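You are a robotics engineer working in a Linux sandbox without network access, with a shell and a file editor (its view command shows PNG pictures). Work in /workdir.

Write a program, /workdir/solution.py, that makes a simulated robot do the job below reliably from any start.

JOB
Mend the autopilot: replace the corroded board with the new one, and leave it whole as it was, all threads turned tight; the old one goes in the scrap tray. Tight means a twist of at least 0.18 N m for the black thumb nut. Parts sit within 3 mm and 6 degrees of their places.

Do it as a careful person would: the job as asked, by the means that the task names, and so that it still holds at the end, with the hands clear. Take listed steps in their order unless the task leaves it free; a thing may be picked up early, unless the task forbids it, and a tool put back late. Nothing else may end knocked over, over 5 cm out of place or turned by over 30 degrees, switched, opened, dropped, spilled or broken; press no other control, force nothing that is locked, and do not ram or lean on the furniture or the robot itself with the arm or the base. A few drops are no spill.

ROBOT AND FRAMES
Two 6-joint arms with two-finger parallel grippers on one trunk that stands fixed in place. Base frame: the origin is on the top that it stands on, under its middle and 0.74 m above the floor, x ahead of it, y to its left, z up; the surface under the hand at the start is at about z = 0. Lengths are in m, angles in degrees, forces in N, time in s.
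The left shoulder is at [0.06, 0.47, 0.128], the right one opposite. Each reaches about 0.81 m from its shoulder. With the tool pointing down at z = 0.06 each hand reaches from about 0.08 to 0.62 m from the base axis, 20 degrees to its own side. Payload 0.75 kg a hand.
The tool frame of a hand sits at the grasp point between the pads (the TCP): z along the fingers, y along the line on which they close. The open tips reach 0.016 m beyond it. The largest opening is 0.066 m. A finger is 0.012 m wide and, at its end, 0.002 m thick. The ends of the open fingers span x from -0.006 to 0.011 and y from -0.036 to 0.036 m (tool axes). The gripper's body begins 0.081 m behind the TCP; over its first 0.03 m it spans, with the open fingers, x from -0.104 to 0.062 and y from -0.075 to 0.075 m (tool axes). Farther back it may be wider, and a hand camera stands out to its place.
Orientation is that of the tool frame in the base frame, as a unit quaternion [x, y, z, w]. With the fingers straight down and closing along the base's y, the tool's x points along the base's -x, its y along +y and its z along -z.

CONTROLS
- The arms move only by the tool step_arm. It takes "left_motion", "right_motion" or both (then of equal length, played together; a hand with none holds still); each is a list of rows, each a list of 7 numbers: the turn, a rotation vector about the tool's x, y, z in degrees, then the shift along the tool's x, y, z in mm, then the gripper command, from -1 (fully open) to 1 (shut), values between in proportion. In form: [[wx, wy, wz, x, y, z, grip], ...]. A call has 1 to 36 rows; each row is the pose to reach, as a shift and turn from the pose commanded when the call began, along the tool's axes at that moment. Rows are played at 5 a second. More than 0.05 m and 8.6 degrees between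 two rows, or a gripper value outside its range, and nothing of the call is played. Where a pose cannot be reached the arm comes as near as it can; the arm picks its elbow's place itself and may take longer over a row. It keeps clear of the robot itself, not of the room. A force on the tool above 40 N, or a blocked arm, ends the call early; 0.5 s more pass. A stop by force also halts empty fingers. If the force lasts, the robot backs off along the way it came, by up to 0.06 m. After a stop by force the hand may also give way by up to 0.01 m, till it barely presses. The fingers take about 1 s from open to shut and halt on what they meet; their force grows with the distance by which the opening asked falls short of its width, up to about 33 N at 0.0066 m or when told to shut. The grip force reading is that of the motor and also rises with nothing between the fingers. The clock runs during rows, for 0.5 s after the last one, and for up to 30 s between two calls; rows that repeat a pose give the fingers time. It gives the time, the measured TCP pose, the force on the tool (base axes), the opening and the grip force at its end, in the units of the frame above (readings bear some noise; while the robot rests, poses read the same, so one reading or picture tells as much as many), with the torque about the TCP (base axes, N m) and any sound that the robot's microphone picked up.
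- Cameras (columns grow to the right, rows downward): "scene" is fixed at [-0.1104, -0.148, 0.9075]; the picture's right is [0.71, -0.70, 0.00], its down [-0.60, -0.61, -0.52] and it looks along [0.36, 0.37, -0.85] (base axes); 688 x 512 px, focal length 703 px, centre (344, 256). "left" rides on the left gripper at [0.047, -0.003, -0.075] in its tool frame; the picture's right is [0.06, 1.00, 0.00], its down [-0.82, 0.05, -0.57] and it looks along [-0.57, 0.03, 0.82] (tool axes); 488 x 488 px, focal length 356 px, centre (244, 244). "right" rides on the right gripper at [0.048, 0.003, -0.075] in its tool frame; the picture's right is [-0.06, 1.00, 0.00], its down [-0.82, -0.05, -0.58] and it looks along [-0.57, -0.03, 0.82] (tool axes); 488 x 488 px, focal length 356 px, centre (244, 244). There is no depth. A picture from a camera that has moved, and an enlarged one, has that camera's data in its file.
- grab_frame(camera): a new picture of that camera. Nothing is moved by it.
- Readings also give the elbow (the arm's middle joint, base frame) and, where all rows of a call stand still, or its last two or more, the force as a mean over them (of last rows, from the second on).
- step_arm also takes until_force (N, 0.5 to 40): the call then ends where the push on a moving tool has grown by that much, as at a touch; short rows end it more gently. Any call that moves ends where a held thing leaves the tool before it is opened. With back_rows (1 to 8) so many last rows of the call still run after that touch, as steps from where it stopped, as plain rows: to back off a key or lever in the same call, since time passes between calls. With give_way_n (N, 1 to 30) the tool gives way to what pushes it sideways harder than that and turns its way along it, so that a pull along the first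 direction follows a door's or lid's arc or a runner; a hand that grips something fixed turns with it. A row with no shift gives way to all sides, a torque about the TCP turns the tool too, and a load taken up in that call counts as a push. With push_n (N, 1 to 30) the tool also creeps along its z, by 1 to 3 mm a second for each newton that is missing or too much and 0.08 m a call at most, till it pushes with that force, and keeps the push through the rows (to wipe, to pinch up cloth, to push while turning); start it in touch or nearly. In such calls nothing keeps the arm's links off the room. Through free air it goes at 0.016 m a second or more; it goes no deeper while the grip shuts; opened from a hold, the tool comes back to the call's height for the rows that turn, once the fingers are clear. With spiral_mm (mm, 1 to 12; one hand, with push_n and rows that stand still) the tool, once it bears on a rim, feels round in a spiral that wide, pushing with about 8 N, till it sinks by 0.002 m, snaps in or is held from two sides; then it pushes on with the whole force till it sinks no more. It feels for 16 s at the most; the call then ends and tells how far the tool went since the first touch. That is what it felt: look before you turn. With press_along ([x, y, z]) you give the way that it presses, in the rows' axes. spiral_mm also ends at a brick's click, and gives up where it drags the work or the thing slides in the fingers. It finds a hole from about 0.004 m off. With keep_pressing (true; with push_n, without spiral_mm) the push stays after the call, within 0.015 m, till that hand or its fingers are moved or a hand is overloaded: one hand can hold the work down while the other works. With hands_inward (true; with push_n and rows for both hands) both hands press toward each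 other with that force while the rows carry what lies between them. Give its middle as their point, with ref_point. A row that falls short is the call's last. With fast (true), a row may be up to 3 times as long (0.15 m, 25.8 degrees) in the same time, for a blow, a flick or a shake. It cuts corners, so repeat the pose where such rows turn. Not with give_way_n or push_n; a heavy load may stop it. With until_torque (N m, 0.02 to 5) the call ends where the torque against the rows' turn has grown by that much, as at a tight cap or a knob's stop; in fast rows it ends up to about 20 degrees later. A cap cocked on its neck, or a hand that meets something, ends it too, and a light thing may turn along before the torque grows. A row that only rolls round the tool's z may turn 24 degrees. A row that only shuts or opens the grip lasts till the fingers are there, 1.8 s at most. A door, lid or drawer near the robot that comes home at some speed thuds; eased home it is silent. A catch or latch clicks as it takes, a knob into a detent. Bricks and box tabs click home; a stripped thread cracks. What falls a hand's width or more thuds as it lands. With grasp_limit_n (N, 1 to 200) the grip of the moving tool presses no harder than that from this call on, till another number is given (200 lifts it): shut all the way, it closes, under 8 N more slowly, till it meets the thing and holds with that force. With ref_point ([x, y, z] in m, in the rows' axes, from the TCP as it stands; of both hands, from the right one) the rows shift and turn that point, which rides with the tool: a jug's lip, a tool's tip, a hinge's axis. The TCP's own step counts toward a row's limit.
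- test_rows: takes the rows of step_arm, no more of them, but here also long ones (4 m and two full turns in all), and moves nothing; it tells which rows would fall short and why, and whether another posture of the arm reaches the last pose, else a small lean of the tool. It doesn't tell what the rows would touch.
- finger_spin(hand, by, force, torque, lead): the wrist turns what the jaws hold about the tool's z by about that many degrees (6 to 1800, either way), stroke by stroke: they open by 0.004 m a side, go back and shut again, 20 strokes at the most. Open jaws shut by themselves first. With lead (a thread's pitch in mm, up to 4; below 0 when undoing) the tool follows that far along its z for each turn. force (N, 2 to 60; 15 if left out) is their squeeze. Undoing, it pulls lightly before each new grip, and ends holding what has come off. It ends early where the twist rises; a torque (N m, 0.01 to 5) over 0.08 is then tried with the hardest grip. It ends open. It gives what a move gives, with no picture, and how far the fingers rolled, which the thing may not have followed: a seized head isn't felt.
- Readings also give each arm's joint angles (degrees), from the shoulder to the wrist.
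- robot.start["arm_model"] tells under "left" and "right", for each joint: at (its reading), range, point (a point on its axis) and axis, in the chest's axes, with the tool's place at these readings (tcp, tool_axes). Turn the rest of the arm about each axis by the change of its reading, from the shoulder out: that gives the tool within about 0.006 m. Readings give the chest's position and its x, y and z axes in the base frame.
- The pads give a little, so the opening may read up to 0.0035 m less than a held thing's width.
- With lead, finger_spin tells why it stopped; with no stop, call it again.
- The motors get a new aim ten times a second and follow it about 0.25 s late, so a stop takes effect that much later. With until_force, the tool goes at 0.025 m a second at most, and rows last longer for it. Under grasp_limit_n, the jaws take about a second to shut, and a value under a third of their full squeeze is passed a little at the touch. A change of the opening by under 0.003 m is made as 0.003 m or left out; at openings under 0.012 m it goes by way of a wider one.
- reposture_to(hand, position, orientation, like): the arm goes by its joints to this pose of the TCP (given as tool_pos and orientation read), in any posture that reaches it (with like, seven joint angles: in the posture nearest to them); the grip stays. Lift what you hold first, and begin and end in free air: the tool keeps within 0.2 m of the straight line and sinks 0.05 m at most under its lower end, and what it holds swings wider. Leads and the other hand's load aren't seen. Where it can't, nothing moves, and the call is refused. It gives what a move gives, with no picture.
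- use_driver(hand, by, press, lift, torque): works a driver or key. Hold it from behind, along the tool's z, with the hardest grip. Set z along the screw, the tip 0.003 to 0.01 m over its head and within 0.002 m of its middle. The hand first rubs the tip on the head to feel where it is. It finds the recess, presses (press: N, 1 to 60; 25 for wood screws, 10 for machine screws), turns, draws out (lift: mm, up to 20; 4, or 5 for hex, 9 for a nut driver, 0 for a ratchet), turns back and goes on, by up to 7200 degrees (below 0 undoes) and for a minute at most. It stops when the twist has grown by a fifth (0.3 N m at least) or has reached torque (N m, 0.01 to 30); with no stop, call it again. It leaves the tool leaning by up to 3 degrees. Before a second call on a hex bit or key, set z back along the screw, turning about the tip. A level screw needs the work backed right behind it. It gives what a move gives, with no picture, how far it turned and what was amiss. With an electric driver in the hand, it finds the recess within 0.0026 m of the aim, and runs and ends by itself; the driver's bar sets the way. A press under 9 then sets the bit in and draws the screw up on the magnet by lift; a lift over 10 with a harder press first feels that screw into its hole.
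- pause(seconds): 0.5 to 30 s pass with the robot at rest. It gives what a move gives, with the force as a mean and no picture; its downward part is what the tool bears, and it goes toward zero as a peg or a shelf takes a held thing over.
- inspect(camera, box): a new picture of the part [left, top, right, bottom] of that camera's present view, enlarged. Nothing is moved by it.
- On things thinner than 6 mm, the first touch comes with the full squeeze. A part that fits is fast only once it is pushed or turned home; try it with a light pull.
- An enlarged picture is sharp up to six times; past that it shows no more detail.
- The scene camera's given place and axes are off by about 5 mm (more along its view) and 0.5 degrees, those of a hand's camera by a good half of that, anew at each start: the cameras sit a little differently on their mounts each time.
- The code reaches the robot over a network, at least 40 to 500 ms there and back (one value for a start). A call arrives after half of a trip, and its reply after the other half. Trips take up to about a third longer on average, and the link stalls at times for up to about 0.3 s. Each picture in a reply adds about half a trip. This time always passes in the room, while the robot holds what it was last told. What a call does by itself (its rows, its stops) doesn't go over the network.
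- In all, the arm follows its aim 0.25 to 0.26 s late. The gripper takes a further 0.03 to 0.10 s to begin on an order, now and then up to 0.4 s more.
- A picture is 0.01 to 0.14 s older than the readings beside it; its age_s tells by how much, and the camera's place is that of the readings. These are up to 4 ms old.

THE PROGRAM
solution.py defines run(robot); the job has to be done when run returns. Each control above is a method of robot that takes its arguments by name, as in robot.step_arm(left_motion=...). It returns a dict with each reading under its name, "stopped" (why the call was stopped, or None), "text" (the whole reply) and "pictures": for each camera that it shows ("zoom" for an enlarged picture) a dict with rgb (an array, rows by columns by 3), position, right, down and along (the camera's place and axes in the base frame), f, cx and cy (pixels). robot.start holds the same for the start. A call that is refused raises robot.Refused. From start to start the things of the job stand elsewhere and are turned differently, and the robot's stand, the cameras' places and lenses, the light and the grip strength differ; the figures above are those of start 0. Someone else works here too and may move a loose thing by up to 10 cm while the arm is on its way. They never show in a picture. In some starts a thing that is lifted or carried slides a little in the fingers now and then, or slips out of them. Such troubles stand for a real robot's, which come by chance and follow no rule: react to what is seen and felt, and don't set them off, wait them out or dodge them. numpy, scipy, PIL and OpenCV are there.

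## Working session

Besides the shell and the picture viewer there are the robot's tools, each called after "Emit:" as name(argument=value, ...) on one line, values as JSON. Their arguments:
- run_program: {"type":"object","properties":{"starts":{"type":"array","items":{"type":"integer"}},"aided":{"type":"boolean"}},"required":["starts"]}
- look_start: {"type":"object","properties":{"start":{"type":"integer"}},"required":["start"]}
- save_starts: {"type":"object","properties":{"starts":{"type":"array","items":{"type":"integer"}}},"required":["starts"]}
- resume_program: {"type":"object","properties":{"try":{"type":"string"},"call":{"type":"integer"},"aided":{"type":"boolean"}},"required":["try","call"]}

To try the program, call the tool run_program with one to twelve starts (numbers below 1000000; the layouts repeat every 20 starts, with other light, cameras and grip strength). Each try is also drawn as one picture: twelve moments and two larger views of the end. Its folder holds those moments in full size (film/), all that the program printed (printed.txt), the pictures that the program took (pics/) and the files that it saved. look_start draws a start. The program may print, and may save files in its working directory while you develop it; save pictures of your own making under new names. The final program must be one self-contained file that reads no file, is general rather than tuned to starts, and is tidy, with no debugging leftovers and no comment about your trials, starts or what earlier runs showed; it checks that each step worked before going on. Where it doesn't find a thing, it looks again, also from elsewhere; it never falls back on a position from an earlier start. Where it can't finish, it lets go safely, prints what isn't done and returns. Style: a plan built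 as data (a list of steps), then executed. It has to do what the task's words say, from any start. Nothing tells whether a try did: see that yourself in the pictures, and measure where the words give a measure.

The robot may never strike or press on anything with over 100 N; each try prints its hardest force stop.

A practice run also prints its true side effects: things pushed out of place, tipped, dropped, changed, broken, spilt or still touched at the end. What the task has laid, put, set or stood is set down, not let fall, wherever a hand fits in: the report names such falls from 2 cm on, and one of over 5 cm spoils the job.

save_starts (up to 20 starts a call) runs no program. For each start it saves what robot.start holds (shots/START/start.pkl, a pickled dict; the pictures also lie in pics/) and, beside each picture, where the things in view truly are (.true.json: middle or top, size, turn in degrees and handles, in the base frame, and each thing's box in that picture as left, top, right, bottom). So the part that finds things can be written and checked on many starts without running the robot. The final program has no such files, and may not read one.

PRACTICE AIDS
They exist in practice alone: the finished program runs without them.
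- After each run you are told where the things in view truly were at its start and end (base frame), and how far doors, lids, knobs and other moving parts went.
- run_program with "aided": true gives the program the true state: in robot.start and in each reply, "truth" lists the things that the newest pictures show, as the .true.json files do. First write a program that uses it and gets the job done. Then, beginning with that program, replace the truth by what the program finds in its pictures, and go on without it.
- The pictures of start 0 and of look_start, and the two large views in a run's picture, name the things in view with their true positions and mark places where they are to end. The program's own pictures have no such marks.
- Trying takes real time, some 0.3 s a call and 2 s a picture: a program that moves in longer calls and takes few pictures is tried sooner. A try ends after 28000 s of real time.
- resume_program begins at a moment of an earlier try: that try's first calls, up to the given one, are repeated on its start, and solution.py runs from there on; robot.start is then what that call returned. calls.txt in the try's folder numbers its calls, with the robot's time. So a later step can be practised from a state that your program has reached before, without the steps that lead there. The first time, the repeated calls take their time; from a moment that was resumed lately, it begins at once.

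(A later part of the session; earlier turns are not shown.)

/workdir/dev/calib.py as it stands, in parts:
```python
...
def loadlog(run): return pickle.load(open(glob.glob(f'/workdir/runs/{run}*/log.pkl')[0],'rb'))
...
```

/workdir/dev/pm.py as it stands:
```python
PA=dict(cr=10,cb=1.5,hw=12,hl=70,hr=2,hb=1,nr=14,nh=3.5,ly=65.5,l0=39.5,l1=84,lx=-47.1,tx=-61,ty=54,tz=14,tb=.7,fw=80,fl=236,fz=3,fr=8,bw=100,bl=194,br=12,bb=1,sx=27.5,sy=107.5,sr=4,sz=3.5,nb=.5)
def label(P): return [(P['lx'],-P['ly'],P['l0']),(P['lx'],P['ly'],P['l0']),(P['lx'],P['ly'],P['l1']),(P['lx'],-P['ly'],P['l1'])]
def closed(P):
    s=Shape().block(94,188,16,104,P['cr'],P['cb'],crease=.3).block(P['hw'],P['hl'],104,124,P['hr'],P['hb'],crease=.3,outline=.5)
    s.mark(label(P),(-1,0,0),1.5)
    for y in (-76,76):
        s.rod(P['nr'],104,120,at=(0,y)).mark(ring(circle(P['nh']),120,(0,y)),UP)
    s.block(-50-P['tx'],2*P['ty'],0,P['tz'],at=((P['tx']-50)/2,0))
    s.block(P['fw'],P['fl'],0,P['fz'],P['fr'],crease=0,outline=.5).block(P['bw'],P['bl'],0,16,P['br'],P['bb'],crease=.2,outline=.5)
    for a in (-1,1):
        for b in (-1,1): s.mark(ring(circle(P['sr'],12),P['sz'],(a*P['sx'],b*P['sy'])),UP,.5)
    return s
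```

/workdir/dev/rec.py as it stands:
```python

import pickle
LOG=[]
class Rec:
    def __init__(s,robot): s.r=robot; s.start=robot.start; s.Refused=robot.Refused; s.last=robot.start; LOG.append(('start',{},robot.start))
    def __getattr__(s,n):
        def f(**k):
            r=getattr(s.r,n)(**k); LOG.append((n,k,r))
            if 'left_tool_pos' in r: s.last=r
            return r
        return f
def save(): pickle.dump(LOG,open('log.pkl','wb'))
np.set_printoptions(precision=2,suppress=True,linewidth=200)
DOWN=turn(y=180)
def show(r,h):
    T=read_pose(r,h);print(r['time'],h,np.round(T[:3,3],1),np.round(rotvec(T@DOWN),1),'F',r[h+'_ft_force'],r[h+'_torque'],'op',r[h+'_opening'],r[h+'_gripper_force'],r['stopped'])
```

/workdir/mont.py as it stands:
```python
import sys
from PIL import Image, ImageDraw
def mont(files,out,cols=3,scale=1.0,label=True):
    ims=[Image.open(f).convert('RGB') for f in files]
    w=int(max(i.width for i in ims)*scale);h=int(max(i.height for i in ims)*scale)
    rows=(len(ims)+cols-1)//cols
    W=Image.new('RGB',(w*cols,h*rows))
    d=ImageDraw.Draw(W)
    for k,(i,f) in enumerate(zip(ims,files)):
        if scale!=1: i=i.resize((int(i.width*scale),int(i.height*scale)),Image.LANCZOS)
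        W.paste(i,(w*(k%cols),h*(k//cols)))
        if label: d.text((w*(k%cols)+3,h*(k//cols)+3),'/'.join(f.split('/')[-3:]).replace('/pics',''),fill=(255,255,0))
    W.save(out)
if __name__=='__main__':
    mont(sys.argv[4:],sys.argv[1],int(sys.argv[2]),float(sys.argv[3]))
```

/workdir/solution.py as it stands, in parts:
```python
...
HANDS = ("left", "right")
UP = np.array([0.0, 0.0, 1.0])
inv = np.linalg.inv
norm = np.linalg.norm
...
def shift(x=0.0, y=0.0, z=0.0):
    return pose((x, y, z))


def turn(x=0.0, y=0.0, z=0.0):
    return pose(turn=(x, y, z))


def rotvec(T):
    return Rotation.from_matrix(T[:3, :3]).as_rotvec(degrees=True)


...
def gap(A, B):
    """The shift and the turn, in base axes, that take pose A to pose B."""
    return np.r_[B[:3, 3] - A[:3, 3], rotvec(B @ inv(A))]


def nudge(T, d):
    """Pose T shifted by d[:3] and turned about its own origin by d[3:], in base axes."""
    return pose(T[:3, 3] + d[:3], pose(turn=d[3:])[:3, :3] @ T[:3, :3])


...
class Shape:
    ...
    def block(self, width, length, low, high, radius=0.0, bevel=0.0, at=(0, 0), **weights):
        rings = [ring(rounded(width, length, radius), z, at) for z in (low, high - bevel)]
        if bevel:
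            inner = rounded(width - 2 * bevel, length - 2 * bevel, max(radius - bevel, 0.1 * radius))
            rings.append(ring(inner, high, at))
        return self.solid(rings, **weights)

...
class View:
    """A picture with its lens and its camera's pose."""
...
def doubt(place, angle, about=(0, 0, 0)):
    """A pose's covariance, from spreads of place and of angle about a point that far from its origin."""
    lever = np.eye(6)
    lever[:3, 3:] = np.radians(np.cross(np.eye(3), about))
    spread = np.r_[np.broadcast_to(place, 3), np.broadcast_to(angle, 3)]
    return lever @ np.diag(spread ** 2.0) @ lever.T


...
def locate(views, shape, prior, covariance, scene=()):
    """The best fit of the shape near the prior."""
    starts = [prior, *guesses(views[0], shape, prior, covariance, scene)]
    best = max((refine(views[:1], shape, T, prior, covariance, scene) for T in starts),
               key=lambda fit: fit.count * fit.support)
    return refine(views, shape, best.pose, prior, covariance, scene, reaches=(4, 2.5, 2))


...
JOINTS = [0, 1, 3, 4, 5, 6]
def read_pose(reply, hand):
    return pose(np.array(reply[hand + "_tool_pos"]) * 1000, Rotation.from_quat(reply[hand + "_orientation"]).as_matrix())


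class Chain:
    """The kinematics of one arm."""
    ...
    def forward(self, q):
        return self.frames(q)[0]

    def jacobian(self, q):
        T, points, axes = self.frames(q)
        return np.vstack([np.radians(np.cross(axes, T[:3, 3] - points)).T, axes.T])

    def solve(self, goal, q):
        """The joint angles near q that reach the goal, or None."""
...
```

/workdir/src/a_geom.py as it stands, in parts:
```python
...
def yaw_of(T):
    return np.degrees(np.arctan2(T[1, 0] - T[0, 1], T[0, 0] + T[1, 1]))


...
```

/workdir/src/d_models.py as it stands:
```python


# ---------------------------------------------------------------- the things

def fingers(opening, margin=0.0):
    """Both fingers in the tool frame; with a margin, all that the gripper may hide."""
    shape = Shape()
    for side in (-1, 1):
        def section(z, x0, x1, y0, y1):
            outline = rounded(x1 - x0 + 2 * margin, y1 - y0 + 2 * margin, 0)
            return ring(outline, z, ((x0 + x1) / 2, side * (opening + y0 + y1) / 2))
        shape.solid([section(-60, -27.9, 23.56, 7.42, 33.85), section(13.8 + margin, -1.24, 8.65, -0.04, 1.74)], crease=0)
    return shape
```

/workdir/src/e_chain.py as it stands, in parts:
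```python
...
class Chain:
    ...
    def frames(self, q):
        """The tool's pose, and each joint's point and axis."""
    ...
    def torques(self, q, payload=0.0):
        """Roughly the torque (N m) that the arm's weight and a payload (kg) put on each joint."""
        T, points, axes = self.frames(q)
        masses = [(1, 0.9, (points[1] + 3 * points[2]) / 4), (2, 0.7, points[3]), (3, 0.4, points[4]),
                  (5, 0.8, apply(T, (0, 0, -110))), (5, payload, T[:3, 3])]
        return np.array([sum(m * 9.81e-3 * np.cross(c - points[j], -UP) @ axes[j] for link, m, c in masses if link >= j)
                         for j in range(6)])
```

```bash
cd /workdir; python3 - <<'EOF'
s=open('src/d_models.py').read()
s=s.replace("section(-60, -27.9, 23.56, 7.42, 33.85), section(13.8 + margin, -1.24, 8.65, -0.04, 1.74)","section(-58.3, -28.0, 23.55, 7.41, 33.98), section(15.5 + margin, -1.25, 8.69, -0.07, 1.7)")
open('src/d_models.py','w').write(s)
EOF
cat > src/f_arm.py <<'EOF'


class Stuck(Exception):
    """A step can't be finished."""


class Skew:
    """How an arm's true tool pose lies from its reading: a Gaussian process, fed by pictures."""

    def __init__(self, chain):
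        self.chain = chain
        self.places, self.values, self.noises = [], [], []
        self.gram = np.zeros((0, 0))
        self.solver = self.weights = None

    def _place(self, q, payload):
        T, J = self.chain.forward(q), self.chain.jacobian(q)
        stand = np.zeros((6, 3))
        stand[0, 0] = stand[1, 1] = 6.0
        stand[:, 2] = np.r_[np.radians(np.cross(UP, T[:3, 3] - (300, 0, 0))), UP]
        hand = np.kron(np.eye(2), T[:3, :3]) * (0.3, 0.3, 0.8, 0.3, 0.3, 0.3)
        load = J * (self.chain.torques(q, payload) - self.chain.torques(q)) * (0, 0.2, 0.2, 0.5, 0.5, 0)
        return q, J, np.c_[2.0 * J, stand, hand, load]

    @staticmethod
    def _kernel(a, b):
        apart = a[0] - b[0]
        smooth = 0.5 ** 2 * np.exp(-(apart / 50) ** 2) + 0.2 ** 2 * np.exp(-np.sum((apart / 25) ** 2))
        return (a[1] * smooth) @ b[1].T + a[2] @ b[2].T

    def _cross(self, place):
        return np.hstack([np.zeros((6, 0))] + [self._kernel(place, other) for other in self.places])

    def mean(self, q, payload):
        return self._cross(self._place(q, payload)) @ self.weights if self.places else np.zeros(6)

    def covariance(self, q, payload):
        place = self._place(q, payload)
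        cross = self._cross(place)
        return self._kernel(place, place) - (cross @ self.solver @ cross.T if self.places else 0)

    def learn(self, q, payload, value, noise):
        """Adds a sighting; the newest counts most."""
        place = self._place(q, payload)
        cross = self._cross(place)
        self.gram = np.block([[self.gram, cross.T], [cross, self._kernel(place, place)]])
        for store, item in ((self.places, place), (self.values, value), (self.noises, noise)):
            store.append(item)
        total = self.gram.copy()
        for k, own in enumerate(self.noises):
            floor = doubt(0.1, 0.04) if k == len(self.noises) - 1 else doubt(0.5, 0.2)
            total[6 * k:6 * k + 6, 6 * k:6 * k + 6] += own + floor
        self.solver = inv(total)
        self.weights = self.solver @ np.concatenate(self.values)


class Arm:
    """One arm, moved in true poses. Its commands allow for the joints' sag and friction."""

    SAG = np.array([0.0, 0.12, 0.12, 0.7, 0.7, 0.0])
    SPAN = 66.0

    def __init__(self, robot, hand):
        self.robot, self.hand = robot, hand
        self.chain = Chain(robot.start, hand)
        self.skew = Skew(self.chain)
        self.slack = np.array([0.32, 0.68, 0.55, 0.25, 0.18, 0.42])
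        self.side = np.zeros(6)
        self.grip, self.payload = -1.0, 0.0
        self.read(robot.start)
        self.mount = inv(read_pose(robot.start, hand)) @ View(robot.start["pictures"][hand]).pose

    def read(self, reply):
        self.reply = reply
        rough = np.array(reply[self.hand + "_joint angles"])[JOINTS]
        exact = self.chain.solve(read_pose(reply, self.hand), rough)
        self.q = rough if exact is None else exact
        self.opening = reply[self.hand + "_opening"] * 1000
        self.force = np.array(reply[self.hand + "_ft_force"])
        return reply

    def pose_at(self, q):
        return nudge(self.chain.forward(q), self.skew.mean(q, self.payload))

    @property
    def pose(self):
        return self.pose_at(self.q)

    def joints_for(self, goal, near=None):
        """The joint readings at which the tool truly stands at the goal, or None."""
        q = self.q if near is None else near
        for _ in range(3):
            d = self.skew.mean(q, self.payload)
            q = self.chain.solve(nudge(goal, -d), q)
            if q is None:
                return None
        return q

    def _command(self, q, side):
        return self.chain.forward(q - self.SAG * self.chain.torques(q, self.payload) + side * self.slack)

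    def play(self, path, **options):
        """Runs through (joints, side of the friction band) pairs. Returns why it stopped, if it did."""
        for first in range(0, len(path), 36):
            part = path[first:first + 36]
            back = inv(self._command(self.q, self.side))
            steps = [back @ self._command(q, side) for q, side in part]
            rows = [[*map(float, rotvec(D)), *map(float, D[:3, 3]), float(self.grip)] for D in steps]
            reply = self.read(self.robot.step_arm(**{self.hand + "_motion": rows}, **options))
            if reply["stopped"]:
                self.side = min(part, key=lambda item: norm(item[0] - self.q))[1]
                return reply["stopped"]
            self.side = part[-1][1]
        return None

    def follow(self, joints, **options):
        """Runs through joint angles, taking up each joint's friction as it turns round."""
        side, edge, path = self.side.copy(), self.q.copy(), []
        for q, ahead in zip(joints, joints[1:] + joints[-1:]):
            turned = np.where((ahead - edge) * side <= 0, np.abs(ahead - edge) > 0.15, False)
            side = np.where(turned, np.sign(ahead - edge), side)
            edge = np.where((q - edge) * side > 0, q, edge)
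            path.append((q, side))
        return self.play(path + path[-1:], **options)

    def line(self, goal, pace):
        """Joint angles along the straight line to the goal, with a soft start and end."""
        end = self.joints_for(goal)
        if end is None:
            raise Stuck(f"the {self.hand} arm can't reach there")
        start = self.chain.forward(self.q)
        d = gap(start, self.chain.forward(end))
        count = int(np.ceil(1.5 * max(norm(d[:3]) / pace, norm(d[3:]) / 6.5, 1.0)))
        joints = [self.q]
        for t in np.linspace(0, 1, count + 1)[1:]:
            q = self.chain.solve(nudge(start, d * t * t * (3 - 2 * t)), joints[-1])
            if q is None:
                raise Stuck(f"the {self.hand} arm can't reach there")
            joints.append(q)
        return joints

    def glide(self, goal, pace=20.0, **options):
        return self.follow(self.line(goal, pace), **options)

    def settle(self, goal, way=-UP, within=0.4, tries=6):
        """Comes to rest at the goal with every joint loaded for a move along the way."""
        q = self.joints_for(goal)
        onward = None if q is None else self.joints_for(nudge(goal, np.r_[10 * way, 0, 0, 0]), q)
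        if onward is None:
            raise Stuck(f"the {self.hand} arm can't reach there")
        for _ in range(tries):
            miss = gap(self.pose, goal)
            moving = np.abs(onward - q) > 0.08
            ready = np.all(self.side[moving] == np.sign(onward - q)[moving])
            along = miss[:3] @ way
            if ready and norm(miss[:3] - along * way) < within and abs(along) < 3 * within and norm(miss[3:]) < 1.2 * within:
                break
            lag = q - self.q
            side = np.where(moving, np.sign(onward - q), np.where(np.abs(lag) > 0.04, np.sign(lag), self.side))
            back = (lag * side < -0.04) | ((self.side != side) & moving)
            behind = np.where(back, q - 0.3 * side, self.q)
            path = [(behind, np.where(back, -side, side))] * 2 + [(behind, side)] if back.any() else []
            self.play(path + [((behind + q) / 2, side), (q, side), (q, side)])
        return gap(self.pose, goal)

    def fingers_to(self, opening, **options):
        self.grip = float(np.clip(1 - 2 * opening / self.SPAN, -1, 1))
        self.play([(self.q, self.side)] * 2, **options)

    def view(self, reply):
        view = View(next(iter(reply["pictures"].values())))
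        view.pose = self.pose @ self.mount
        view.blockers = [(fingers(self.opening, 0.8), inv(self.mount))]
        return view

    def look(self):
        return self.view(self.robot.grab_frame(camera=self.hand))

    def find_mount(self, view):
        """Finds where the camera sits on the hand, from the fingers in its picture."""
        view.pose, view.blockers = self.mount, []
        fit = locate([view], fingers(self.opening), np.eye(4), doubt(3.0, 0.3, self.mount[:3, 3]))
        self.mount = inv(fit.pose) @ self.mount
        return fit.support

    def sight(self, views, shape, T, scene=()):
        """Corrects the arm's true pose by pictures of a shape that stands at T."""
        tool = self.pose
        lever = np.eye(6)
        lever[:3, 3:] = np.radians(np.cross(np.eye(3), T[:3, 3] - tool[:3, 3])).T
        spread = 2.0 * self.skew.covariance(self.q, self.payload) + doubt(1.0, 0.4)
        fit = locate(views, shape, T, lever @ spread @ lever.T, scene)
        if fit.support > 0.45 and fit.count > 60:
            true = T @ inv(fit.pose) @ tool
            noise = inv(lever.T @ fit.information @ lever / 4 + inv(doubt(30, 10)))
            self.skew.learn(self.q, self.payload, gap(self.chain.forward(self.q), true), noise)
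            for view in views:
                view.pose = self.pose @ self.mount
        return fit
EOF
cat > dev/e4.py <<'EOF'
PA=%s
def tr(r,name): return [(t.get('centre'),t.get('yaw'),t.get('tilt')) for t in r['truth'] if name in t['name']]
def run(robot):
    R=Rec(robot)
    try:
        A={h:Arm(R,h) for h in HANDS};T=shift(*np.array(tr(R.start,'cover')[0][0][:2])*1000);S=closed(PA)
        for h in HANDS: print(A[h].find_mount(View(R.start['pictures'][h])),A[h].mount[:3,3])
        A['right'].glide(shift(250,-350,250)@DOWN)
        a=A['left'];h='left'
        G=T@shift(0,76,116)@turn(z=-90)@DOWN
        for off in ((0,30,70),(0,15,45)):
            goal=shift(*off)@G;a.glide(goal);print('glide',gap(a.pose,goal))
            p=a.pose;f=a.sight([a.look()],S,T);print(f.support,f.count,gap(p,a.pose))
        for off in ((0,0,25),(1,1,25),(-1,0,25),(0,0,25)):
            goal=shift(*off)@G;n=len(LOG);print('settle',a.settle(goal),len(LOG)-n)
            p=a.pose;f=a.sight([a.look()],S,T);print(f.support,f.count,gap(p,a.pose))
        a.fingers_to(44);print('settle',a.settle(goal))
        a.glide(G,8);print('down',gap(a.pose,G));print('settle',a.settle(G));a.look()
        for i in range(8):
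            r=a.read(R.finger_spin(hand=h,by=-720,lead=-1.0,force=20));show(r,h);print([l for l in r['text'].split('\n') if not l.startswith(('left_','right_','chest','time'))])
            r=R.grab_frame(camera=h);print(tr(r,'nut'),gap(G,a.pose))
            if a.opening<30:break
    finally: save()
EOF
cat > dev/mk.sh <<'EOF'
#!/bin/bash
# usage: mk.sh exp.py
cd /workdir
PA=$(python3 -c "import pickle;print({k:round(float(v),2) for k,v in pickle.load(open('dev/PA.pkl','rb')).items()})")
cat src/[a-f]_*.py dev/rec.py dev/pm.py > solution.py; sed "s/^PA=%s/PA=$PA/" $1 >> solution.py; python3 -m py_compile solution.py; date
EOF
chmod +x dev/mk.sh; dev/mk.sh dev/e4.py
```

```text
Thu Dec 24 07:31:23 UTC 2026
```

Emit:
run_program(starts=[3], aided=true)

```text
start 3: the program ran to its end; ended at 232 s after 46 calls; force stops 0; side effects: pilot nut is still touched; picture: runs/006_start3/film.png
truly, at the start (base frame, m): autopilot cover middle [0.31, 0.0, 0.07], turned -90.0 degrees; new board middle [0.175, -0.212, 0.038], turned -115.0 degrees; black thumb nut middle [0.31, 0.076, 0.112], turned -90.0 degrees; black thumb nut middle [0.31, -0.076, 0.112], turned -90.0 degrees; scrap tray top [0.153, 0.261, 0.004], turned -97.0 degrees; board stand middle [0.175, -0.212, 0.008], turned -115.0 degrees; scrap tray middle [0.153, 0.261, 0.018], turned -97.0 degrees; leaflet middle [0.572, -0.051, 0.133], turned -89.0 degrees
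truly, at the end (base frame, m): autopilot cover middle [0.31, 0.0, 0.07], turned -90.0 degrees; new board middle [0.175, -0.212, 0.038], turned -115.0 degrees; black thumb nut middle [0.31, 0.076, 0.114], turned -159.0 degrees; black thumb nut middle [0.31, -0.076, 0.112], turned -90.0 degrees; scrap tray top [0.153, 0.261, 0.004], turned -97.0 degrees; scrap tray middle [0.153, 0.261, 0.018], turned -97.0 degrees; leaflet middle [0.572, -0.051, 0.133], turned -89.0 degrees; board stand middle [0.175, -0.212, 0.008], turned -115.0 degrees
0.9845887500149104 [ 46.69  -1.43 -73.44]
0.9574794369856068 [ 46.85   4.11 -74.05]
glide [ 0.9  -0.1  -1.    0.   -0.16 -0.  ]
0.6976289241290794 340.3731520825778 [ 0.68 -1.87 -1.96  0.62 -0.88 -2.78]
glide [-0.13  0.32  3.97 -0.35 -0.15 -0.08]
0.7125572000622624 394.0441316344311 [ 0.51  0.21 -0.07 -0.04  0.09  0.  ]
settle [ 0.06 -0.14 -0.08  0.11 -0.32  0.35] 5
0.6788200704967169 417.61010736958025 [ 0.14  0.13 -0.24  0.03 -0.02 -0.04]
settle [ 1.21  1.04 -1.44  0.4  -0.13  0.3 ] 6
0.6750752111062526 409.2305929726103 [ 0.04 -0.01 -0.03  0.05 -0.06 -0.01]
settle [-0.14 -0.55  0.85 -0.38  0.33  0.48] 6
0.6912797650493921 425.41356741139595 [-0.   -0.16 -0.13  0.   -0.01  0.01]
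settle [ 0.16 -0.01 -0.2  -0.05  0.02 -0.35] 5
0.6880683262506361 418.07031502988644 [ 0.08 -0.08  0.18 -0.05  0.    0.07]
settle [-0.1  -0.33  0.64 -0.16 -0.15 -0.25]
down [-0.48  0.67 -3.88  0.56  0.09  0.14]
settle [-0.36  0.86 -3.66  0.64 -0.15  0.3 ]
157.8 left [310.3  77.2 133.3] [ 4.6  0.1 92. ] F [0.3, -1.8, 0.8] [0.01, 0.02, -0.02] op 0.042 0.0 None
['fingers rolled: -420.0', 'strokes: 7']
[([0.31, 0.076, 0.113], -33.0, 0), ([0.31, -0.076, 0.112], -90.0, 0)] [  0.99  -0.45  14.8    3.42  -5.31 179.25]
231.1 left [311.3  74.7 140.1] [ 3.1  2.3 31.6] F [-1.6, 1.9, -0.5] [-0.08, -0.02, -0.02] op 0.0 15.1 the grip shut on nothing
['fingers rolled: -240.0', 'strokes: 4', 'stopped: the grip shut on nothing']
[([0.31, 0.076, 0.114], -159.0, 0), ([0.31, -0.076, 0.112], -90.0, 0)] [  1.99  -2.99  21.57   4.07  -1.78 118.88]
```

```bash
cd /workdir; python3 mont.py /tmp/m.png 4 0.8 $(ls runs/006_start3/pics/*.png | tail -n 4); tail -8 runs/006_start3/calls.txt; cat > /tmp/a.py <<'EOF'
exec(open('dev/calib.py').read())
L=loadlog('006');K=Chain(L[0][2],'left');prev=None
for i,(n,k,r) in enumerate(L):
    if 'left_tool_pos' in r:
        q=K.solve(read_pose(r,'left'),np.array(r['left_joint angles'])[JOINTS])
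        print(i,n,len(k.get('left_motion',[])),q,read_pose(r,'left')[:3,3],r['left_ft_force'],r['left_opening'])
EOF
python3 /tmp/a.py
```

```text
39 82.1 s step_arm
40 84.2 s step_arm
41 85.7 s step_arm
42 86.1 s grab_frame
43 157.8 s finger_spin
44 158.2 s grab_frame
45 231.1 s finger_spin
46 231.5 s grab_frame
0 start 0 [ 51.77  18.66  56.35   0.1  106.24  51.41] [330.7 125.9 271.2] [0.9, -0.6, -0.4] 0.0661
1 step_arm 0 [ 51.84  18.64  56.41  -0.08 106.05  51.42] [331.1 125.6 271. ] [1.8, -2.7, 1.7] 0.0661
2 step_arm 23 [ 55.56  16.36  76.01   0.11  87.76 -34.49] [309.1 106.1 187. ] [4.9, -5.0, 1.6] 0.0661
4 step_arm 5 [ 56.07  19.39  76.83   1.01  84.18 -31.17] [309.8  92.5 159.1] [0.2, 0.4, 2.3] 0.0661
6 step_arm 6 [ 56.99  21.62  76.14   1.05  81.79 -30.21] [310.2  78.3 144.8] [1.0, -0.2, 1.4] 0.0661
7 step_arm 6 [ 57.19  22.2   75.82   0.82  82.06 -29.98] [309.8  77.4 141.8] [1.5, -1.6, 2.4] 0.0661
8 step_arm 6 [ 57.33  22.19  75.87   1.1   82.66 -30.36] [306.8  78.2 141.6] [-0.2, 3.6, -0.2] 0.0661
9 step_arm 6 [ 57.16  22.    75.41   0.69  82.11 -29.9 ] [311.2  76.5 145.5] [0.3, -1.0, 2.2] 0.0661
10 step_arm 6 [ 57.01  22.05  75.76   1.3   82.27 -30.7 ] [309.3  77.7 143.3] [0.3, -1.0, 2.8] 0.0661
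12 step_arm 6 [ 56.96  21.82  76.1    0.74  81.82 -29.86] [311.3  78.9 143.4] [0.7, 0.0, 2.0] 0.0661
13 step_arm 6 [ 56.91  22.01  75.93   1.44  82.24 -30.9 ] [309.3  78.4 142.8] [0.2, -1.1, 2.0] 0.0661
14 step_arm 6 [ 57.13  21.85  75.99   0.38  81.87 -29.89] [311.4  78.6 143.7] [0.3, 0.3, 1.7] 0.0661
15 step_arm 6 [ 57.06  22.13  75.44   1.35  82.73 -30.41] [308.7  77.6 144.3] [-1.2, -1.4, 1.6] 0.0661
16 step_arm 6 [ 56.89  22.04  76.16   0.82  81.88 -30.04] [311.4  79.4 141.3] [0.5, -1.2, 1.8] 0.0661
17 step_arm 6 [ 57.05  21.77  75.9    1.33  82.06 -30.58] [309.   77.4 144.9] [0.5, 0.7, 1.9] 0.0661
19 step_arm 6 [ 57.17  22.23  75.78   0.85  82.66 -29.91] [308.8  79.  141.8] [-0.7, 2.3, 1.6] 0.0661
20 step_arm 6 [ 57.3   21.4   76.43   1.2   81.33 -30.24] [307.8  76.4 145.1] [1.1, -0.6, 2.2] 0.0661
21 step_arm 6 [ 57.22  22.13  75.85   1.02  82.4  -29.73] [308.3  78.  142.2] [-2.2, 1.7, 0.6] 0.0661
22 step_arm 6 [ 57.23  21.82  76.04   1.07  82.27 -30.21] [307.8  78.2 143.7] [-2.1, 2.2, 0.5] 0.0661
23 step_arm 6 [ 57.19  21.91  75.8    1.19  81.93 -29.62] [309.   76.3 144.3] [0.2, -1.6, 2.2] 0.0661
24 step_arm 6 [ 57.4   21.94  76.06   0.6   82.13 -30.3 ] [308.3  78.  142.6] [1.7, -2.2, 1.4] 0.0661
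26 step_arm 6 [ 57.18  21.99  75.65   1.39  82.3  -30.05] [308.1  76.5 144.4] [0.0, -1.4, 2.2] 0.0661
27 step_arm 3 [ 57.06  21.97  76.17   0.94  81.91 -30.69] [309.8  78.6 141.8] [-0.1, -1.4, 1.0] 0.0661
28 step_arm 6 [ 57.09  22.1   75.62   1.55  82.42 -29.84] [308.1  76.8 143.7] [2.3, -1.9, 2.6] 0.0661
29 step_arm 6 [ 57.15  21.67  75.95   0.94  81.96 -30.27] [309.5  77.6 145.4] [1.3, -1.0, 2.1] 0.0661
30 step_arm 6 [ 57.16  21.98  75.78   1.05  82.26 -29.79] [309.   77.6 143.8] [0.5, -0.3, 3.2] 0.0661
32 step_arm 2 [ 57.16  22.15  75.85   1.35  82.29 -29.67] [307.9  77.3 142. ] [-0.2, 1.7, 0.0] 0.0441
33 step_arm 6 [ 57.19  21.93  75.78   0.68  82.27 -30.68] [309.8  78.2 144.1] [-0.5, 0.9, 1.8] 0.0441
34 step_arm 3 [ 57.09  22.12  75.75   1.1   82.37 -30.03] [309.2  78.  142.8] [-0.6, 0.5, 0.5] 0.0441
35 step_arm 7 [ 57.05  22.53  79.06   1.29  77.91 -30.51] [309.6  76.9 122.4] [-2.5, 0.3, 7.9] 0.0441
36 step_arm 3 [ 57.21  22.49  79.1    0.92  77.87 -29.94] [309.5  76.9 122.5] [0.3, 2.3, 9.6] 0.0441
37 step_arm 3 [ 57.22  22.6   78.95   0.95  78.03 -30.42] [309.4  76.7 122.4] [-0.4, 0.5, 11.7] 0.0441
38 step_arm 3 [ 57.05  22.53  79.08   1.29  77.89 -30.27] [309.6  76.9 122.3] [-0.7, 1.4, 16.1] 0.0441
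39 step_arm 3 [ 57.16  22.48  79.15   1.04  77.81 -29.93] [309.5  76.9 122.4] [-1.3, 3.8, 18.5] 0.0441
40 step_arm 6 [ 57.29  22.53  79.06   0.81  77.9  -30.24] [309.3  76.7 122.4] [-0.8, 0.9, 22.4] 0.0438
41 step_arm 3 [ 56.96  22.6   78.99   1.55  77.97 -30.81] [309.5  76.7 122.2] [0.9, -1.6, 28.4] 0.0441
43 finger_spin 0 [ 57.03  25.39  72.48   1.07  86.09 148.9 ] [310.3  77.2 133.3] [0.3, -1.8, 0.8] 0.042
45 finger_spin 0 [57.   25.53 70.93  1.32 87.18 88.42] [311.3  74.7 140.1] [-1.6, 1.9, -0.5] 0.0
```

View /tmp/m.png

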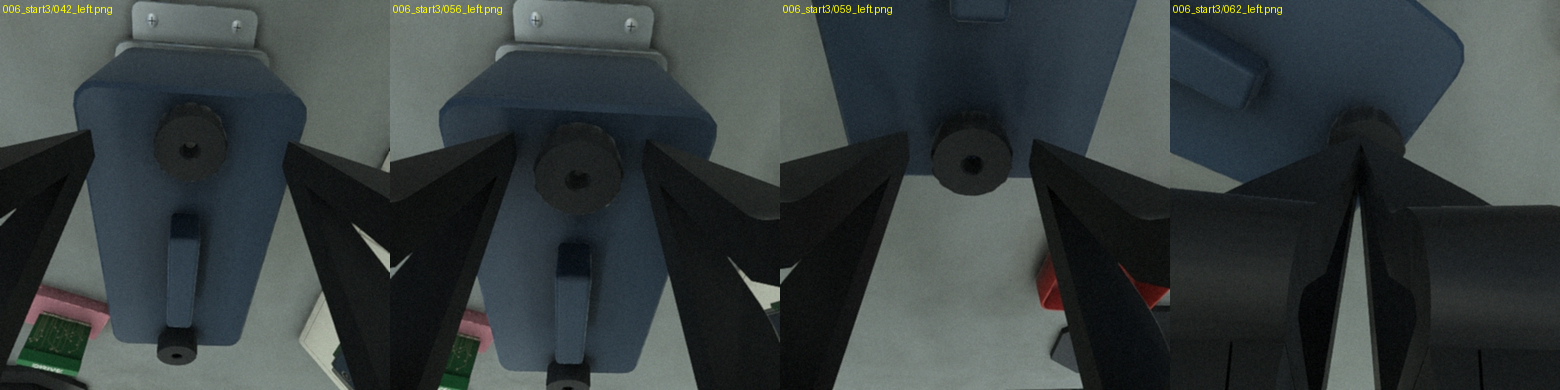

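```bash
cd /workdir; python3 - <<'EOF'
s=open('src/f_arm.py').read()
a=s.index("    def _command(self, q, side):");b=s.index("    def follow(")
s=s[:a]+'''    def _aim(self, q, side):
        """The joint command under which the arm comes to rest at q."""
        return q - self.SAG * self.chain.torques(q, self.payload) + side * self.slack

    def _adapt(self, aim, travelled):
        """A Kalman step per joint on the offset of the command and on the width of the friction band."""
        miss = aim - self._aim(self.q, self.side)
        for j, P in enumerate(self.unsure):
            P += np.diag([0.03 ** 2 + (travelled / 120) ** 2, 0.005 ** 2 + (travelled / 4000) ** 2])
            row = np.array([1.0, self.side[j]])
            gain = P @ row / (row @ P @ row + self.JITTER[j] ** 2)
            P -= np.outer(gain, row @ P)
            self.slack[j] = np.clip(self.slack[j] + gain[1] * miss[j], 0.02, 1.4)
            self.astray[j] = miss[j] * (1 - gain @ row)

    def forget_aim(self):
        """After a call that has changed the command in a way of its own."""
        self.astray[:] = 0
        self.unsure[:, 0, 0] += 1.0

    def play(self, path, free=True, **options):
        """Runs through (joints, side of the friction band) pairs. Returns why it stopped, if it did."""
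        for first in range(0, len(path), 36):
            part, before = path[first:first + 36], self.chain.forward(self.q)
            aims = [self._aim(q, side) for q, side in part]
            back = inv(self.chain.forward(self._aim(self.q, self.side) + self.astray))
            steps = [back @ self.chain.forward(aim) for aim in aims]
            rows = [[*map(float, rotvec(D)), *map(float, D[:3, 3]), float(self.grip)] for D in steps]
            stopped = self.call("step_arm", **{self.hand + "_motion": rows}, **options)["stopped"]
            if stopped:
                self.side = min(part, key=lambda item: norm(item[0] - self.q))[1]
                self.forget_aim()
                return stopped
            self.side = part[-1][1]
            if free:
                self._adapt(aims[-1], norm(gap(before, self.chain.forward(self.q))))
            else:
                self.astray = aims[-1] - self._aim(self.q, self.side)
        return None

    def call(self, control, **arguments):
        """A control whose reply holds readings. The command stays as it is known."""
        return self.read(getattr(self.robot, control)(**arguments))

    def nudge_rows(self, rows, **options):
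        """Plays rows in the tool's axes, in touch with something: the command is kept track of."""
        aim = self._aim(self.q, self.side) + self.astray
        rows = [[*map(float, row[:6]), float(row[6] if len(row) > 6 else self.grip)] for row in rows]
        self.grip = rows[-1][6]
        before = self.q
        reply = self.call("step_arm", **{self.hand + "_motion": rows}, **options)
        self.side = np.where(np.abs(self.q - before) > 0.3, np.sign(self.q - before), self.side)
        end = self.chain.solve(self.chain.forward(aim) @ pose(rows[-1][3:6], rows[-1][:3]), self.q)
        if reply["stopped"] or end is None or "push_n" in options or "give_way_n" in options:
            self.forget_aim()
        else:
            self.astray = end - self._aim(self.q, self.side)
        return reply

'''+s[b:]
s=s.replace('''    SPAN = 66.0
''','''    JITTER = np.array([0.07, 0.12, 0.15, 0.12, 0.18, 0.12])
    SPAN = 66.0
''').replace('''        self.slack = np.array([0.32, 0.68, 0.55, 0.25, 0.18, 0.42])
        self.side = np.zeros(6)
''','''        self.slack = np.array([0.3, 0.65, 0.5, 0.12, 0.12, 0.3])
        self.side, self.astray = np.zeros(6), np.zeros(6)
        self.unsure = np.array([np.diag([1.0, (0.4 * width) ** 2]) for width in self.slack])
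''')
a=s.index("    def settle(");b=s.index("    def fingers_to(")
s=s[:a]+'''    def settle(self, goal, way=-UP, within=0.7, tries=5):
        """Comes to rest at the goal with every joint loaded for a move along the way."""
        q = self.joints_for(goal)
        onward = None if q is None else self.joints_for(nudge(goal, np.r_[10 * way, 0, 0, 0]), q)
        if onward is None:
            raise Stuck(f"the {self.hand} arm can't reach there")
        moving = np.abs(onward - q) > 0.15
        side = np.where(moving, np.sign(onward - q), np.where(self.side == 0, 1.0, self.side))
        for _ in range(tries):
            miss = gap(self.pose, goal)
            along = miss[:3] @ way
            near = norm(miss[:3] - along * way) < within and abs(along) < 2 * within and norm(miss[3:]) < within
            if near and np.all(side == self.side):
                break
            back = ((q - self.q) * side < -0.05) | (self.side != side)
            behind = np.where(back, q - 0.35 * side, self.q)
            path = [(behind, np.where(back, -side, side))] * 2 + [(behind, side)] if back.any() else []
            self.play(path + [((behind + q) / 2, side), (q, side), (q, side)])
        return gap(self.pose, goal)

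'''+s[b:]
s=s.replace('''        self.grip = float(np.clip(1 - 2 * opening / self.SPAN, -1, 1))
        self.play([(self.q, self.side)] * 2, **options)
''','''        self.nudge_rows([[0] * 6 + [np.clip(1 - 2 * opening / self.SPAN, -1, 1)]], **options)
''')
open('src/f_arm.py','w').write(s)
s=open('dev/rec.py').read()
s=s.replace("import pickle","import pickle,time").replace("r=getattr(s.r,n)(**k); LOG","t=time.time();r=getattr(s.r,n)(**k);r['wall']=time.time()-t; LOG")
s+='''def extra(r): return [l for l in r['text'].split('\\n') if not l.startswith(('left_','right_','chest','time','left joints','right joints'))]
def tr(r,name): return [(t.get('centre'),t.get('yaw'),t.get('tilt')) for t in r['truth'] if name in t['name']]
'''
open('dev/rec.py','w').write(s)
EOF
cat > dev/e5.py <<'EOF'
PA=%s
def run(robot):
    R=Rec(robot)
    try:
        A={h:Arm(R,h) for h in HANDS};T=shift(*np.array(tr(R.start,'cover')[0][0][:2])*1000);S=closed(PA)
        for h in HANDS: print(A[h].find_mount(View(R.start['pictures'][h])),A[h].mount[:3,3])
        A['right'].glide(shift(250,-350,250)@DOWN)
        a=A['left'];h='left'
        G=T@shift(0,76,122.5)@turn(z=-90)@DOWN
        for off in ((0,30,70),(0,0,25)):
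            goal=shift(*off)@G;a.glide(goal);print('glide',gap(a.pose,goal))
            p=a.pose;f=a.sight([a.look()],S,T);print(f.support,f.count,gap(p,a.pose))
        for off in ((1,1,25),(-1,0,25),(0,0,25)):
            goal=shift(*off)@G;n=len(LOG);print('settle',a.settle(goal),len(LOG)-n,a.slack)
        a.fingers_to(40)
        def roll(to,g=None,**k):
            d=(to-a.q[5])*np.sign(a.chain.frames(a.q)[2][5]@a.pose[:3,2]);n=int(np.ceil(abs(d)/23))
            return a.nudge_rows([[0,0,d*(i+1)/n,0,0,0] for i in range(n)],**k)
        roll(-150)
        q=a.joints_for(G);q[5]=a.q[5];G=G@turn(z=yaw_of(inv(G)@a.pose))
        print('settle',a.settle(shift(z=20)@G));a.glide(G,8);print('down',gap(a.pose,G));print('settle',a.settle(G))
        for i in range(14):
            a.fingers_to(0);z0=a.pose[2,3];o=a.opening
            r=roll(150);z1=a.pose[2,3];o1=a.opening;tq=r['left_torque']
            r=a.nudge_rows([[0,0,0,0,0,-4],[0,0,0,0,0,-8]]);z2=a.pose[2,3]
            print(i,'open',o,o1,a.opening,'z',round(z0,1),round(z1,1),round(z2,1),tq,a.force,(inv(G)@a.pose)[:2,3],tr(r,'nut'),extra(r),r['time'])
            if z2-z1>3: break
            a.nudge_rows([[0,0,0,0,0,7.2]]);a.fingers_to(38);roll(-150)
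        a.glide(shift(z=25)@a.pose,8);a.look();print(tr(R.last,'nut'),a.opening)
        for n in ('step_arm','grab_frame'): print(n,np.array([r['wall'] for m,k,r in LOG if m==n]))
    finally: save()
EOF
dev/mk.sh dev/e5.py
```

```text
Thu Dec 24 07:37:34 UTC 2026
```

Emit:
run_program(starts=[3], aided=true)

```text
start 3: the program ran to its end; ended at 173 s after 80 calls; force stops 0; side effects: pilot nut is still touched; picture: runs/007_start3/film.png
truly, at the start (base frame, m): autopilot cover middle [0.31, 0.0, 0.07], turned -90.0 degrees; new board middle [0.175, -0.212, 0.038], turned -115.0 degrees; black thumb nut middle [0.31, 0.076, 0.112], turned -90.0 degrees; black thumb nut middle [0.31, -0.076, 0.112], turned -90.0 degrees; scrap tray top [0.153, 0.261, 0.004], turned -97.0 degrees; board stand middle [0.175, -0.212, 0.008], turned -115.0 degrees; scrap tray middle [0.153, 0.261, 0.018], turned -97.0 degrees; leaflet middle [0.572, -0.051, 0.133], turned -89.0 degrees
truly, at the end (base frame, m): retaining bar middle [0.31, 0.0, 0.093], turned -90.0 degrees; autopilot cover middle [0.31, 0.0, 0.07], turned -90.0 degrees; new board middle [0.175, -0.212, 0.038], turned -115.0 degrees; black thumb nut middle [0.309, 0.076, 0.147], turned 12.0 degrees; black thumb nut middle [0.31, -0.076, 0.112], turned -90.0 degrees; scrap tray top [0.153, 0.261, 0.004], turned -97.0 degrees; scrap tray middle [0.153, 0.261, 0.018], turned -97.0 degrees; board stand middle [0.175, -0.212, 0.008], turned -115.0 degrees; leaflet middle [0.572, -0.051, 0.133], turned -89.0 degrees
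2 0.36]
settle [ 0.19  0.07 -0.03  0.04 -0.02  0.02]
down [ 0.24  0.46 -0.92  0.08  0.08  0.21]
settle [ 0.24  0.46 -0.92  0.08  0.08  0.21]
0 open 27.0 27.0 27.0 z 121.8 122.5 122.6 [0.03, -0.15, -0.1] [-1.8  2.7 -7.5] [0.08 0.23] [([0.31, 0.076, 0.113], -152.0, 0), ([0.31, -0.076, 0.112], -90.0, 0)] [] 58.8
1 open 26.700000000000003 26.700000000000003 26.700000000000003 z 121.1 121.5 121.6 [0.11, -0.03, -0.13] [ 1.2  1.6 -7.5] [-0.38 -0.43] [([0.31, 0.076, 0.114], 147.0, 0), ([0.31, -0.076, 0.112], -90.0, 0)] [] 71.2
2 open 26.700000000000003 26.700000000000003 26.700000000000003 z 121.1 121.7 121.7 [0.07, 0.06, -0.14] [  0.2   2.2 -10.2] [-0.15 -0.21] [([0.31, 0.076, 0.115], 85.0, 0), ([0.31, -0.076, 0.112], -90.0, 0)] [] 83.6
3 open 26.700000000000003 26.700000000000003 26.700000000000003 z 121.2 122.0 122.1 [0.05, 0.0, -0.11] [ -1.6   2.  -10.7] [-0.29 -0.03] [([0.31, 0.076, 0.115], 23.0, 0), ([0.31, -0.076, 0.112], -90.0, 0)] [] 96.4
4 open 26.4 26.4 26.4 z 120.5 121.2 121.3 [-0.02, 0.05, -0.09] [  0.9   0.9 -11.5] [-0.01  0.5 ] [([0.31, 0.076, 0.116], -40.0, 0), ([0.31, -0.076, 0.112], -90.0, 0)] [] 108.7
5 open 26.1 26.1 26.1 z 120.4 121.1 121.2 [-0.1, -0.05, -0.1] [ -0.6   3.1 -13. ] [-0.69 -1.42] [([0.31, 0.076, 0.117], -104.0, 0), ([0.31, -0.076, 0.112], -90.0, 0)] [] 121.0
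6 open 26.1 26.1 26.1 z 121.1 121.9 122.1 [-0.05, -0.06, -0.09] [-0.1  1.3 -9.7] [0.03 0.35] [([0.31, 0.076, 0.118], -166.0, 0), ([0.31, -0.076, 0.112], -90.0, 0)] [] 133.3
7 open 25.5 24.9 24.9 z 120.1 120.1 122.8 [-0.03, -0.11, -0.1] [ 0.7 -0.9 -3.6] [-2.27 -0.58] [([0.308, 0.078, 0.121], 134.0, 1), ([0.31, -0.076, 0.112], -90.0, 0)] [] 145.7
8 open 26.1 26.1 26.1 z 121.3 121.7 123.9 [0.08, -0.04, -0.09] [ 1.  -0.2 -2.7] [-1.85 -0.23] [([0.309, 0.078, 0.121], 73.0, 1), ([0.31, -0.076, 0.112], -90.0, 0)] [] 158.1
9 open 26.4 26.4 26.4 z 123.3 123.9 128.1 [-0.01, -0.07, -0.06] [-1.7  2.8 -2. ] [-1.74 -1.1 ] [([0.309, 0.077, 0.123], 12.0, 2), ([0.31, -0.076, 0.112], -90.0, 0)] [] 170.4
[([0.309, 0.076, 0.147], 12.0, 2), ([0.31, -0.076, 0.112], -90.0, 0)] 26.4
step_arm [2.09 2.4  2.71 1.01 0.85 1.   0.85 0.84 1.17 0.93 0.97 1.06 0.99 0.63 1.23 0.98 1.01 1.39 0.92 0.89 4.94 1.62 1.58 1.   1.54 1.76 5.37 1.62 1.97 1.11 1.94 1.67 6.27 1.74 1.01 0.94 2.16 1.46 3.51
 2.49 1.76 1.17 2.94 1.75 3.93 1.19 1.3  0.99 2.65 1.39 4.38 1.36 1.75 1.22 2.75 1.18 4.22 1.44 1.27 1.83 3.17 1.27 5.68 1.93 2.02 1.34 2.48 1.06 5.35 1.46 1.13 1.69 3.09 1.35 5.16 1.78 2.43]
grab_frame [0.72 0.71 0.99]
```

```bash
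cd /workdir; cat runs/007*/printed.txt | cut -c1-260
```

```text
0.9845887500149104 [ 46.69  -1.43 -73.44]
0.9574794369856068 [ 46.85   4.11 -74.05]
glide [ 0.   -0.2   1.   -0.08  0.08 -0.49]
0.6873979088591545 331.1883124883406 [ 0.74 -1.99 -1.91  0.68 -0.74 -2.85]
glide [ 0.03  0.22 -0.2   0.09 -0.13  0.67]
0.6870862415912641 409.7782344850299 [ 0.73 -0.05 -0.32 -0.06 -0.11  0.07]
settle [ 0.68  0.58 -0.4  -0.17  0.15 -0.05] 5 [0.3  0.6  0.49 0.12 0.12 0.36]
settle [-0.02 -0.45  0.73 -0.25 -0.26 -0.13] 4 [0.3  0.6  0.46 0.12 0.12 0.36]
settle [-0.12 -0.02 -0.71 -0.01  0.31  0.28] 1 [0.3  0.6  0.45 0.12 0.12 0.36]
settle [ 0.19  0.07 -0.03  0.04 -0.02  0.02]
down [ 0.24  0.46 -0.92  0.08  0.08  0.21]
settle [ 0.24  0.46 -0.92  0.08  0.08  0.21]
0 open 27.0 27.0 27.0 z 121.8 122.5 122.6 [0.03, -0.15, -0.1] [-1.8  2.7 -7.5] [0.08 0.23] [([0.31, 0.076, 0.113], -152.0, 0), ([0.31, -0.076, 0.112], -90.0, 0)] [] 58.8
1 open 26.700000000000003 26.700000000000003 26.700000000000003 z 121.1 121.5 121.6 [0.11, -0.03, -0.13] [ 1.2  1.6 -7.5] [-0.38 -0.43] [([0.31, 0.076, 0.114], 147.0, 0), ([0.31, -0.076, 0.112], -90.0, 0)] [] 71.2
2 open 26.700000000000003 26.700000000000003 26.700000000000003 z 121.1 121.7 121.7 [0.07, 0.06, -0.14] [  0.2   2.2 -10.2] [-0.15 -0.21] [([0.31, 0.076, 0.115], 85.0, 0), ([0.31, -0.076, 0.112], -90.0, 0)] [] 83.6
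3 open 26.700000000000003 26.700000000000003 26.700000000000003 z 121.2 122.0 122.1 [0.05, 0.0, -0.11] [ -1.6   2.  -10.7] [-0.29 -0.03] [([0.31, 0.076, 0.115], 23.0, 0), ([0.31, -0.076, 0.112], -90.0, 0)] [] 96.4
4 open 26.4 26.4 26.4 z 120.5 121.2 121.3 [-0.02, 0.05, -0.09] [  0.9   0.9 -11.5] [-0.01  0.5 ] [([0.31, 0.076, 0.116], -40.0, 0), ([0.31, -0.076, 0.112], -90.0, 0)] [] 108.7
5 open 26.1 26.1 26.1 z 120.4 121.1 121.2 [-0.1, -0.05, -0.1] [ -0.6   3.1 -13. ] [-0.69 -1.42] [([0.31, 0.076, 0.117], -104.0, 0), ([0.31, -0.076, 0.112], -90.0, 0)] [] 121.0
6 open 26.1 26.1 26.1 z 121.1 121.9 122.1 [-0.05, -0.06, -0.09] [-0.1  1.3 -9.7] [0.03 0.35] [([0.31, 0.076, 0.118], -166.0, 0), ([0.31, -0.076, 0.112], -90.0, 0)] [] 133.3
7 open 25.5 24.9 24.9 z 120.1 120.1 122.8 [-0.03, -0.11, -0.1] [ 0.7 -0.9 -3.6] [-2.27 -0.58] [([0.308, 0.078, 0.121], 134.0, 1), ([0.31, -0.076, 0.112], -90.0, 0)] [] 145.7
8 open 26.1 26.1 26.1 z 121.3 121.7 123.9 [0.08, -0.04, -0.09] [ 1.  -0.2 -2.7] [-1.85 -0.23] [([0.309, 0.078, 0.121], 73.0, 1), ([0.31, -0.076, 0.112], -90.0, 0)] [] 158.1
9 open 26.4 26.4 26.4 z 123.3 123.9 128.1 [-0.01, -0.07, -0.06] [-1.7  2.8 -2. ] [-1.74 -1.1 ] [([0.309, 0.077, 0.123], 12.0, 2), ([0.31, -0.076, 0.112], -90.0, 0)] [] 170.4
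[([0.309, 0.076, 0.147], 12.0, 2), ([0.31, -0.076, 0.112], -90.0, 0)] 26.4
step_arm [2.09 2.4  2.71 1.01 0.85 1.   0.85 0.84 1.17 0.93 0.97 1.06 0.99 0.63 1.23 0.98 1.01 1.39 0.92 0.89 4.94 1.62 1.58 1.   1.54 1.76 5.37 1.62 1.97 1.11 1.94 1.67 6.27 1.74 1.01 0.94 2.16 1.46 3.51
 2.49 1.76 1.17 2.94 1.75 3.93 1.19 1.3  0.99 2.65 1.39 4.38 1.36 1.75 1.22 2.75 1.18 4.22 1.44 1.27 1.83 3.17 1.27 5.68 1.93 2.02 1.34 2.48 1.06 5.35 1.46 1.13 1.69 3.09 1.35 5.16 1.78 2.43]
grab_frame [0.72 0.71 0.99]
```

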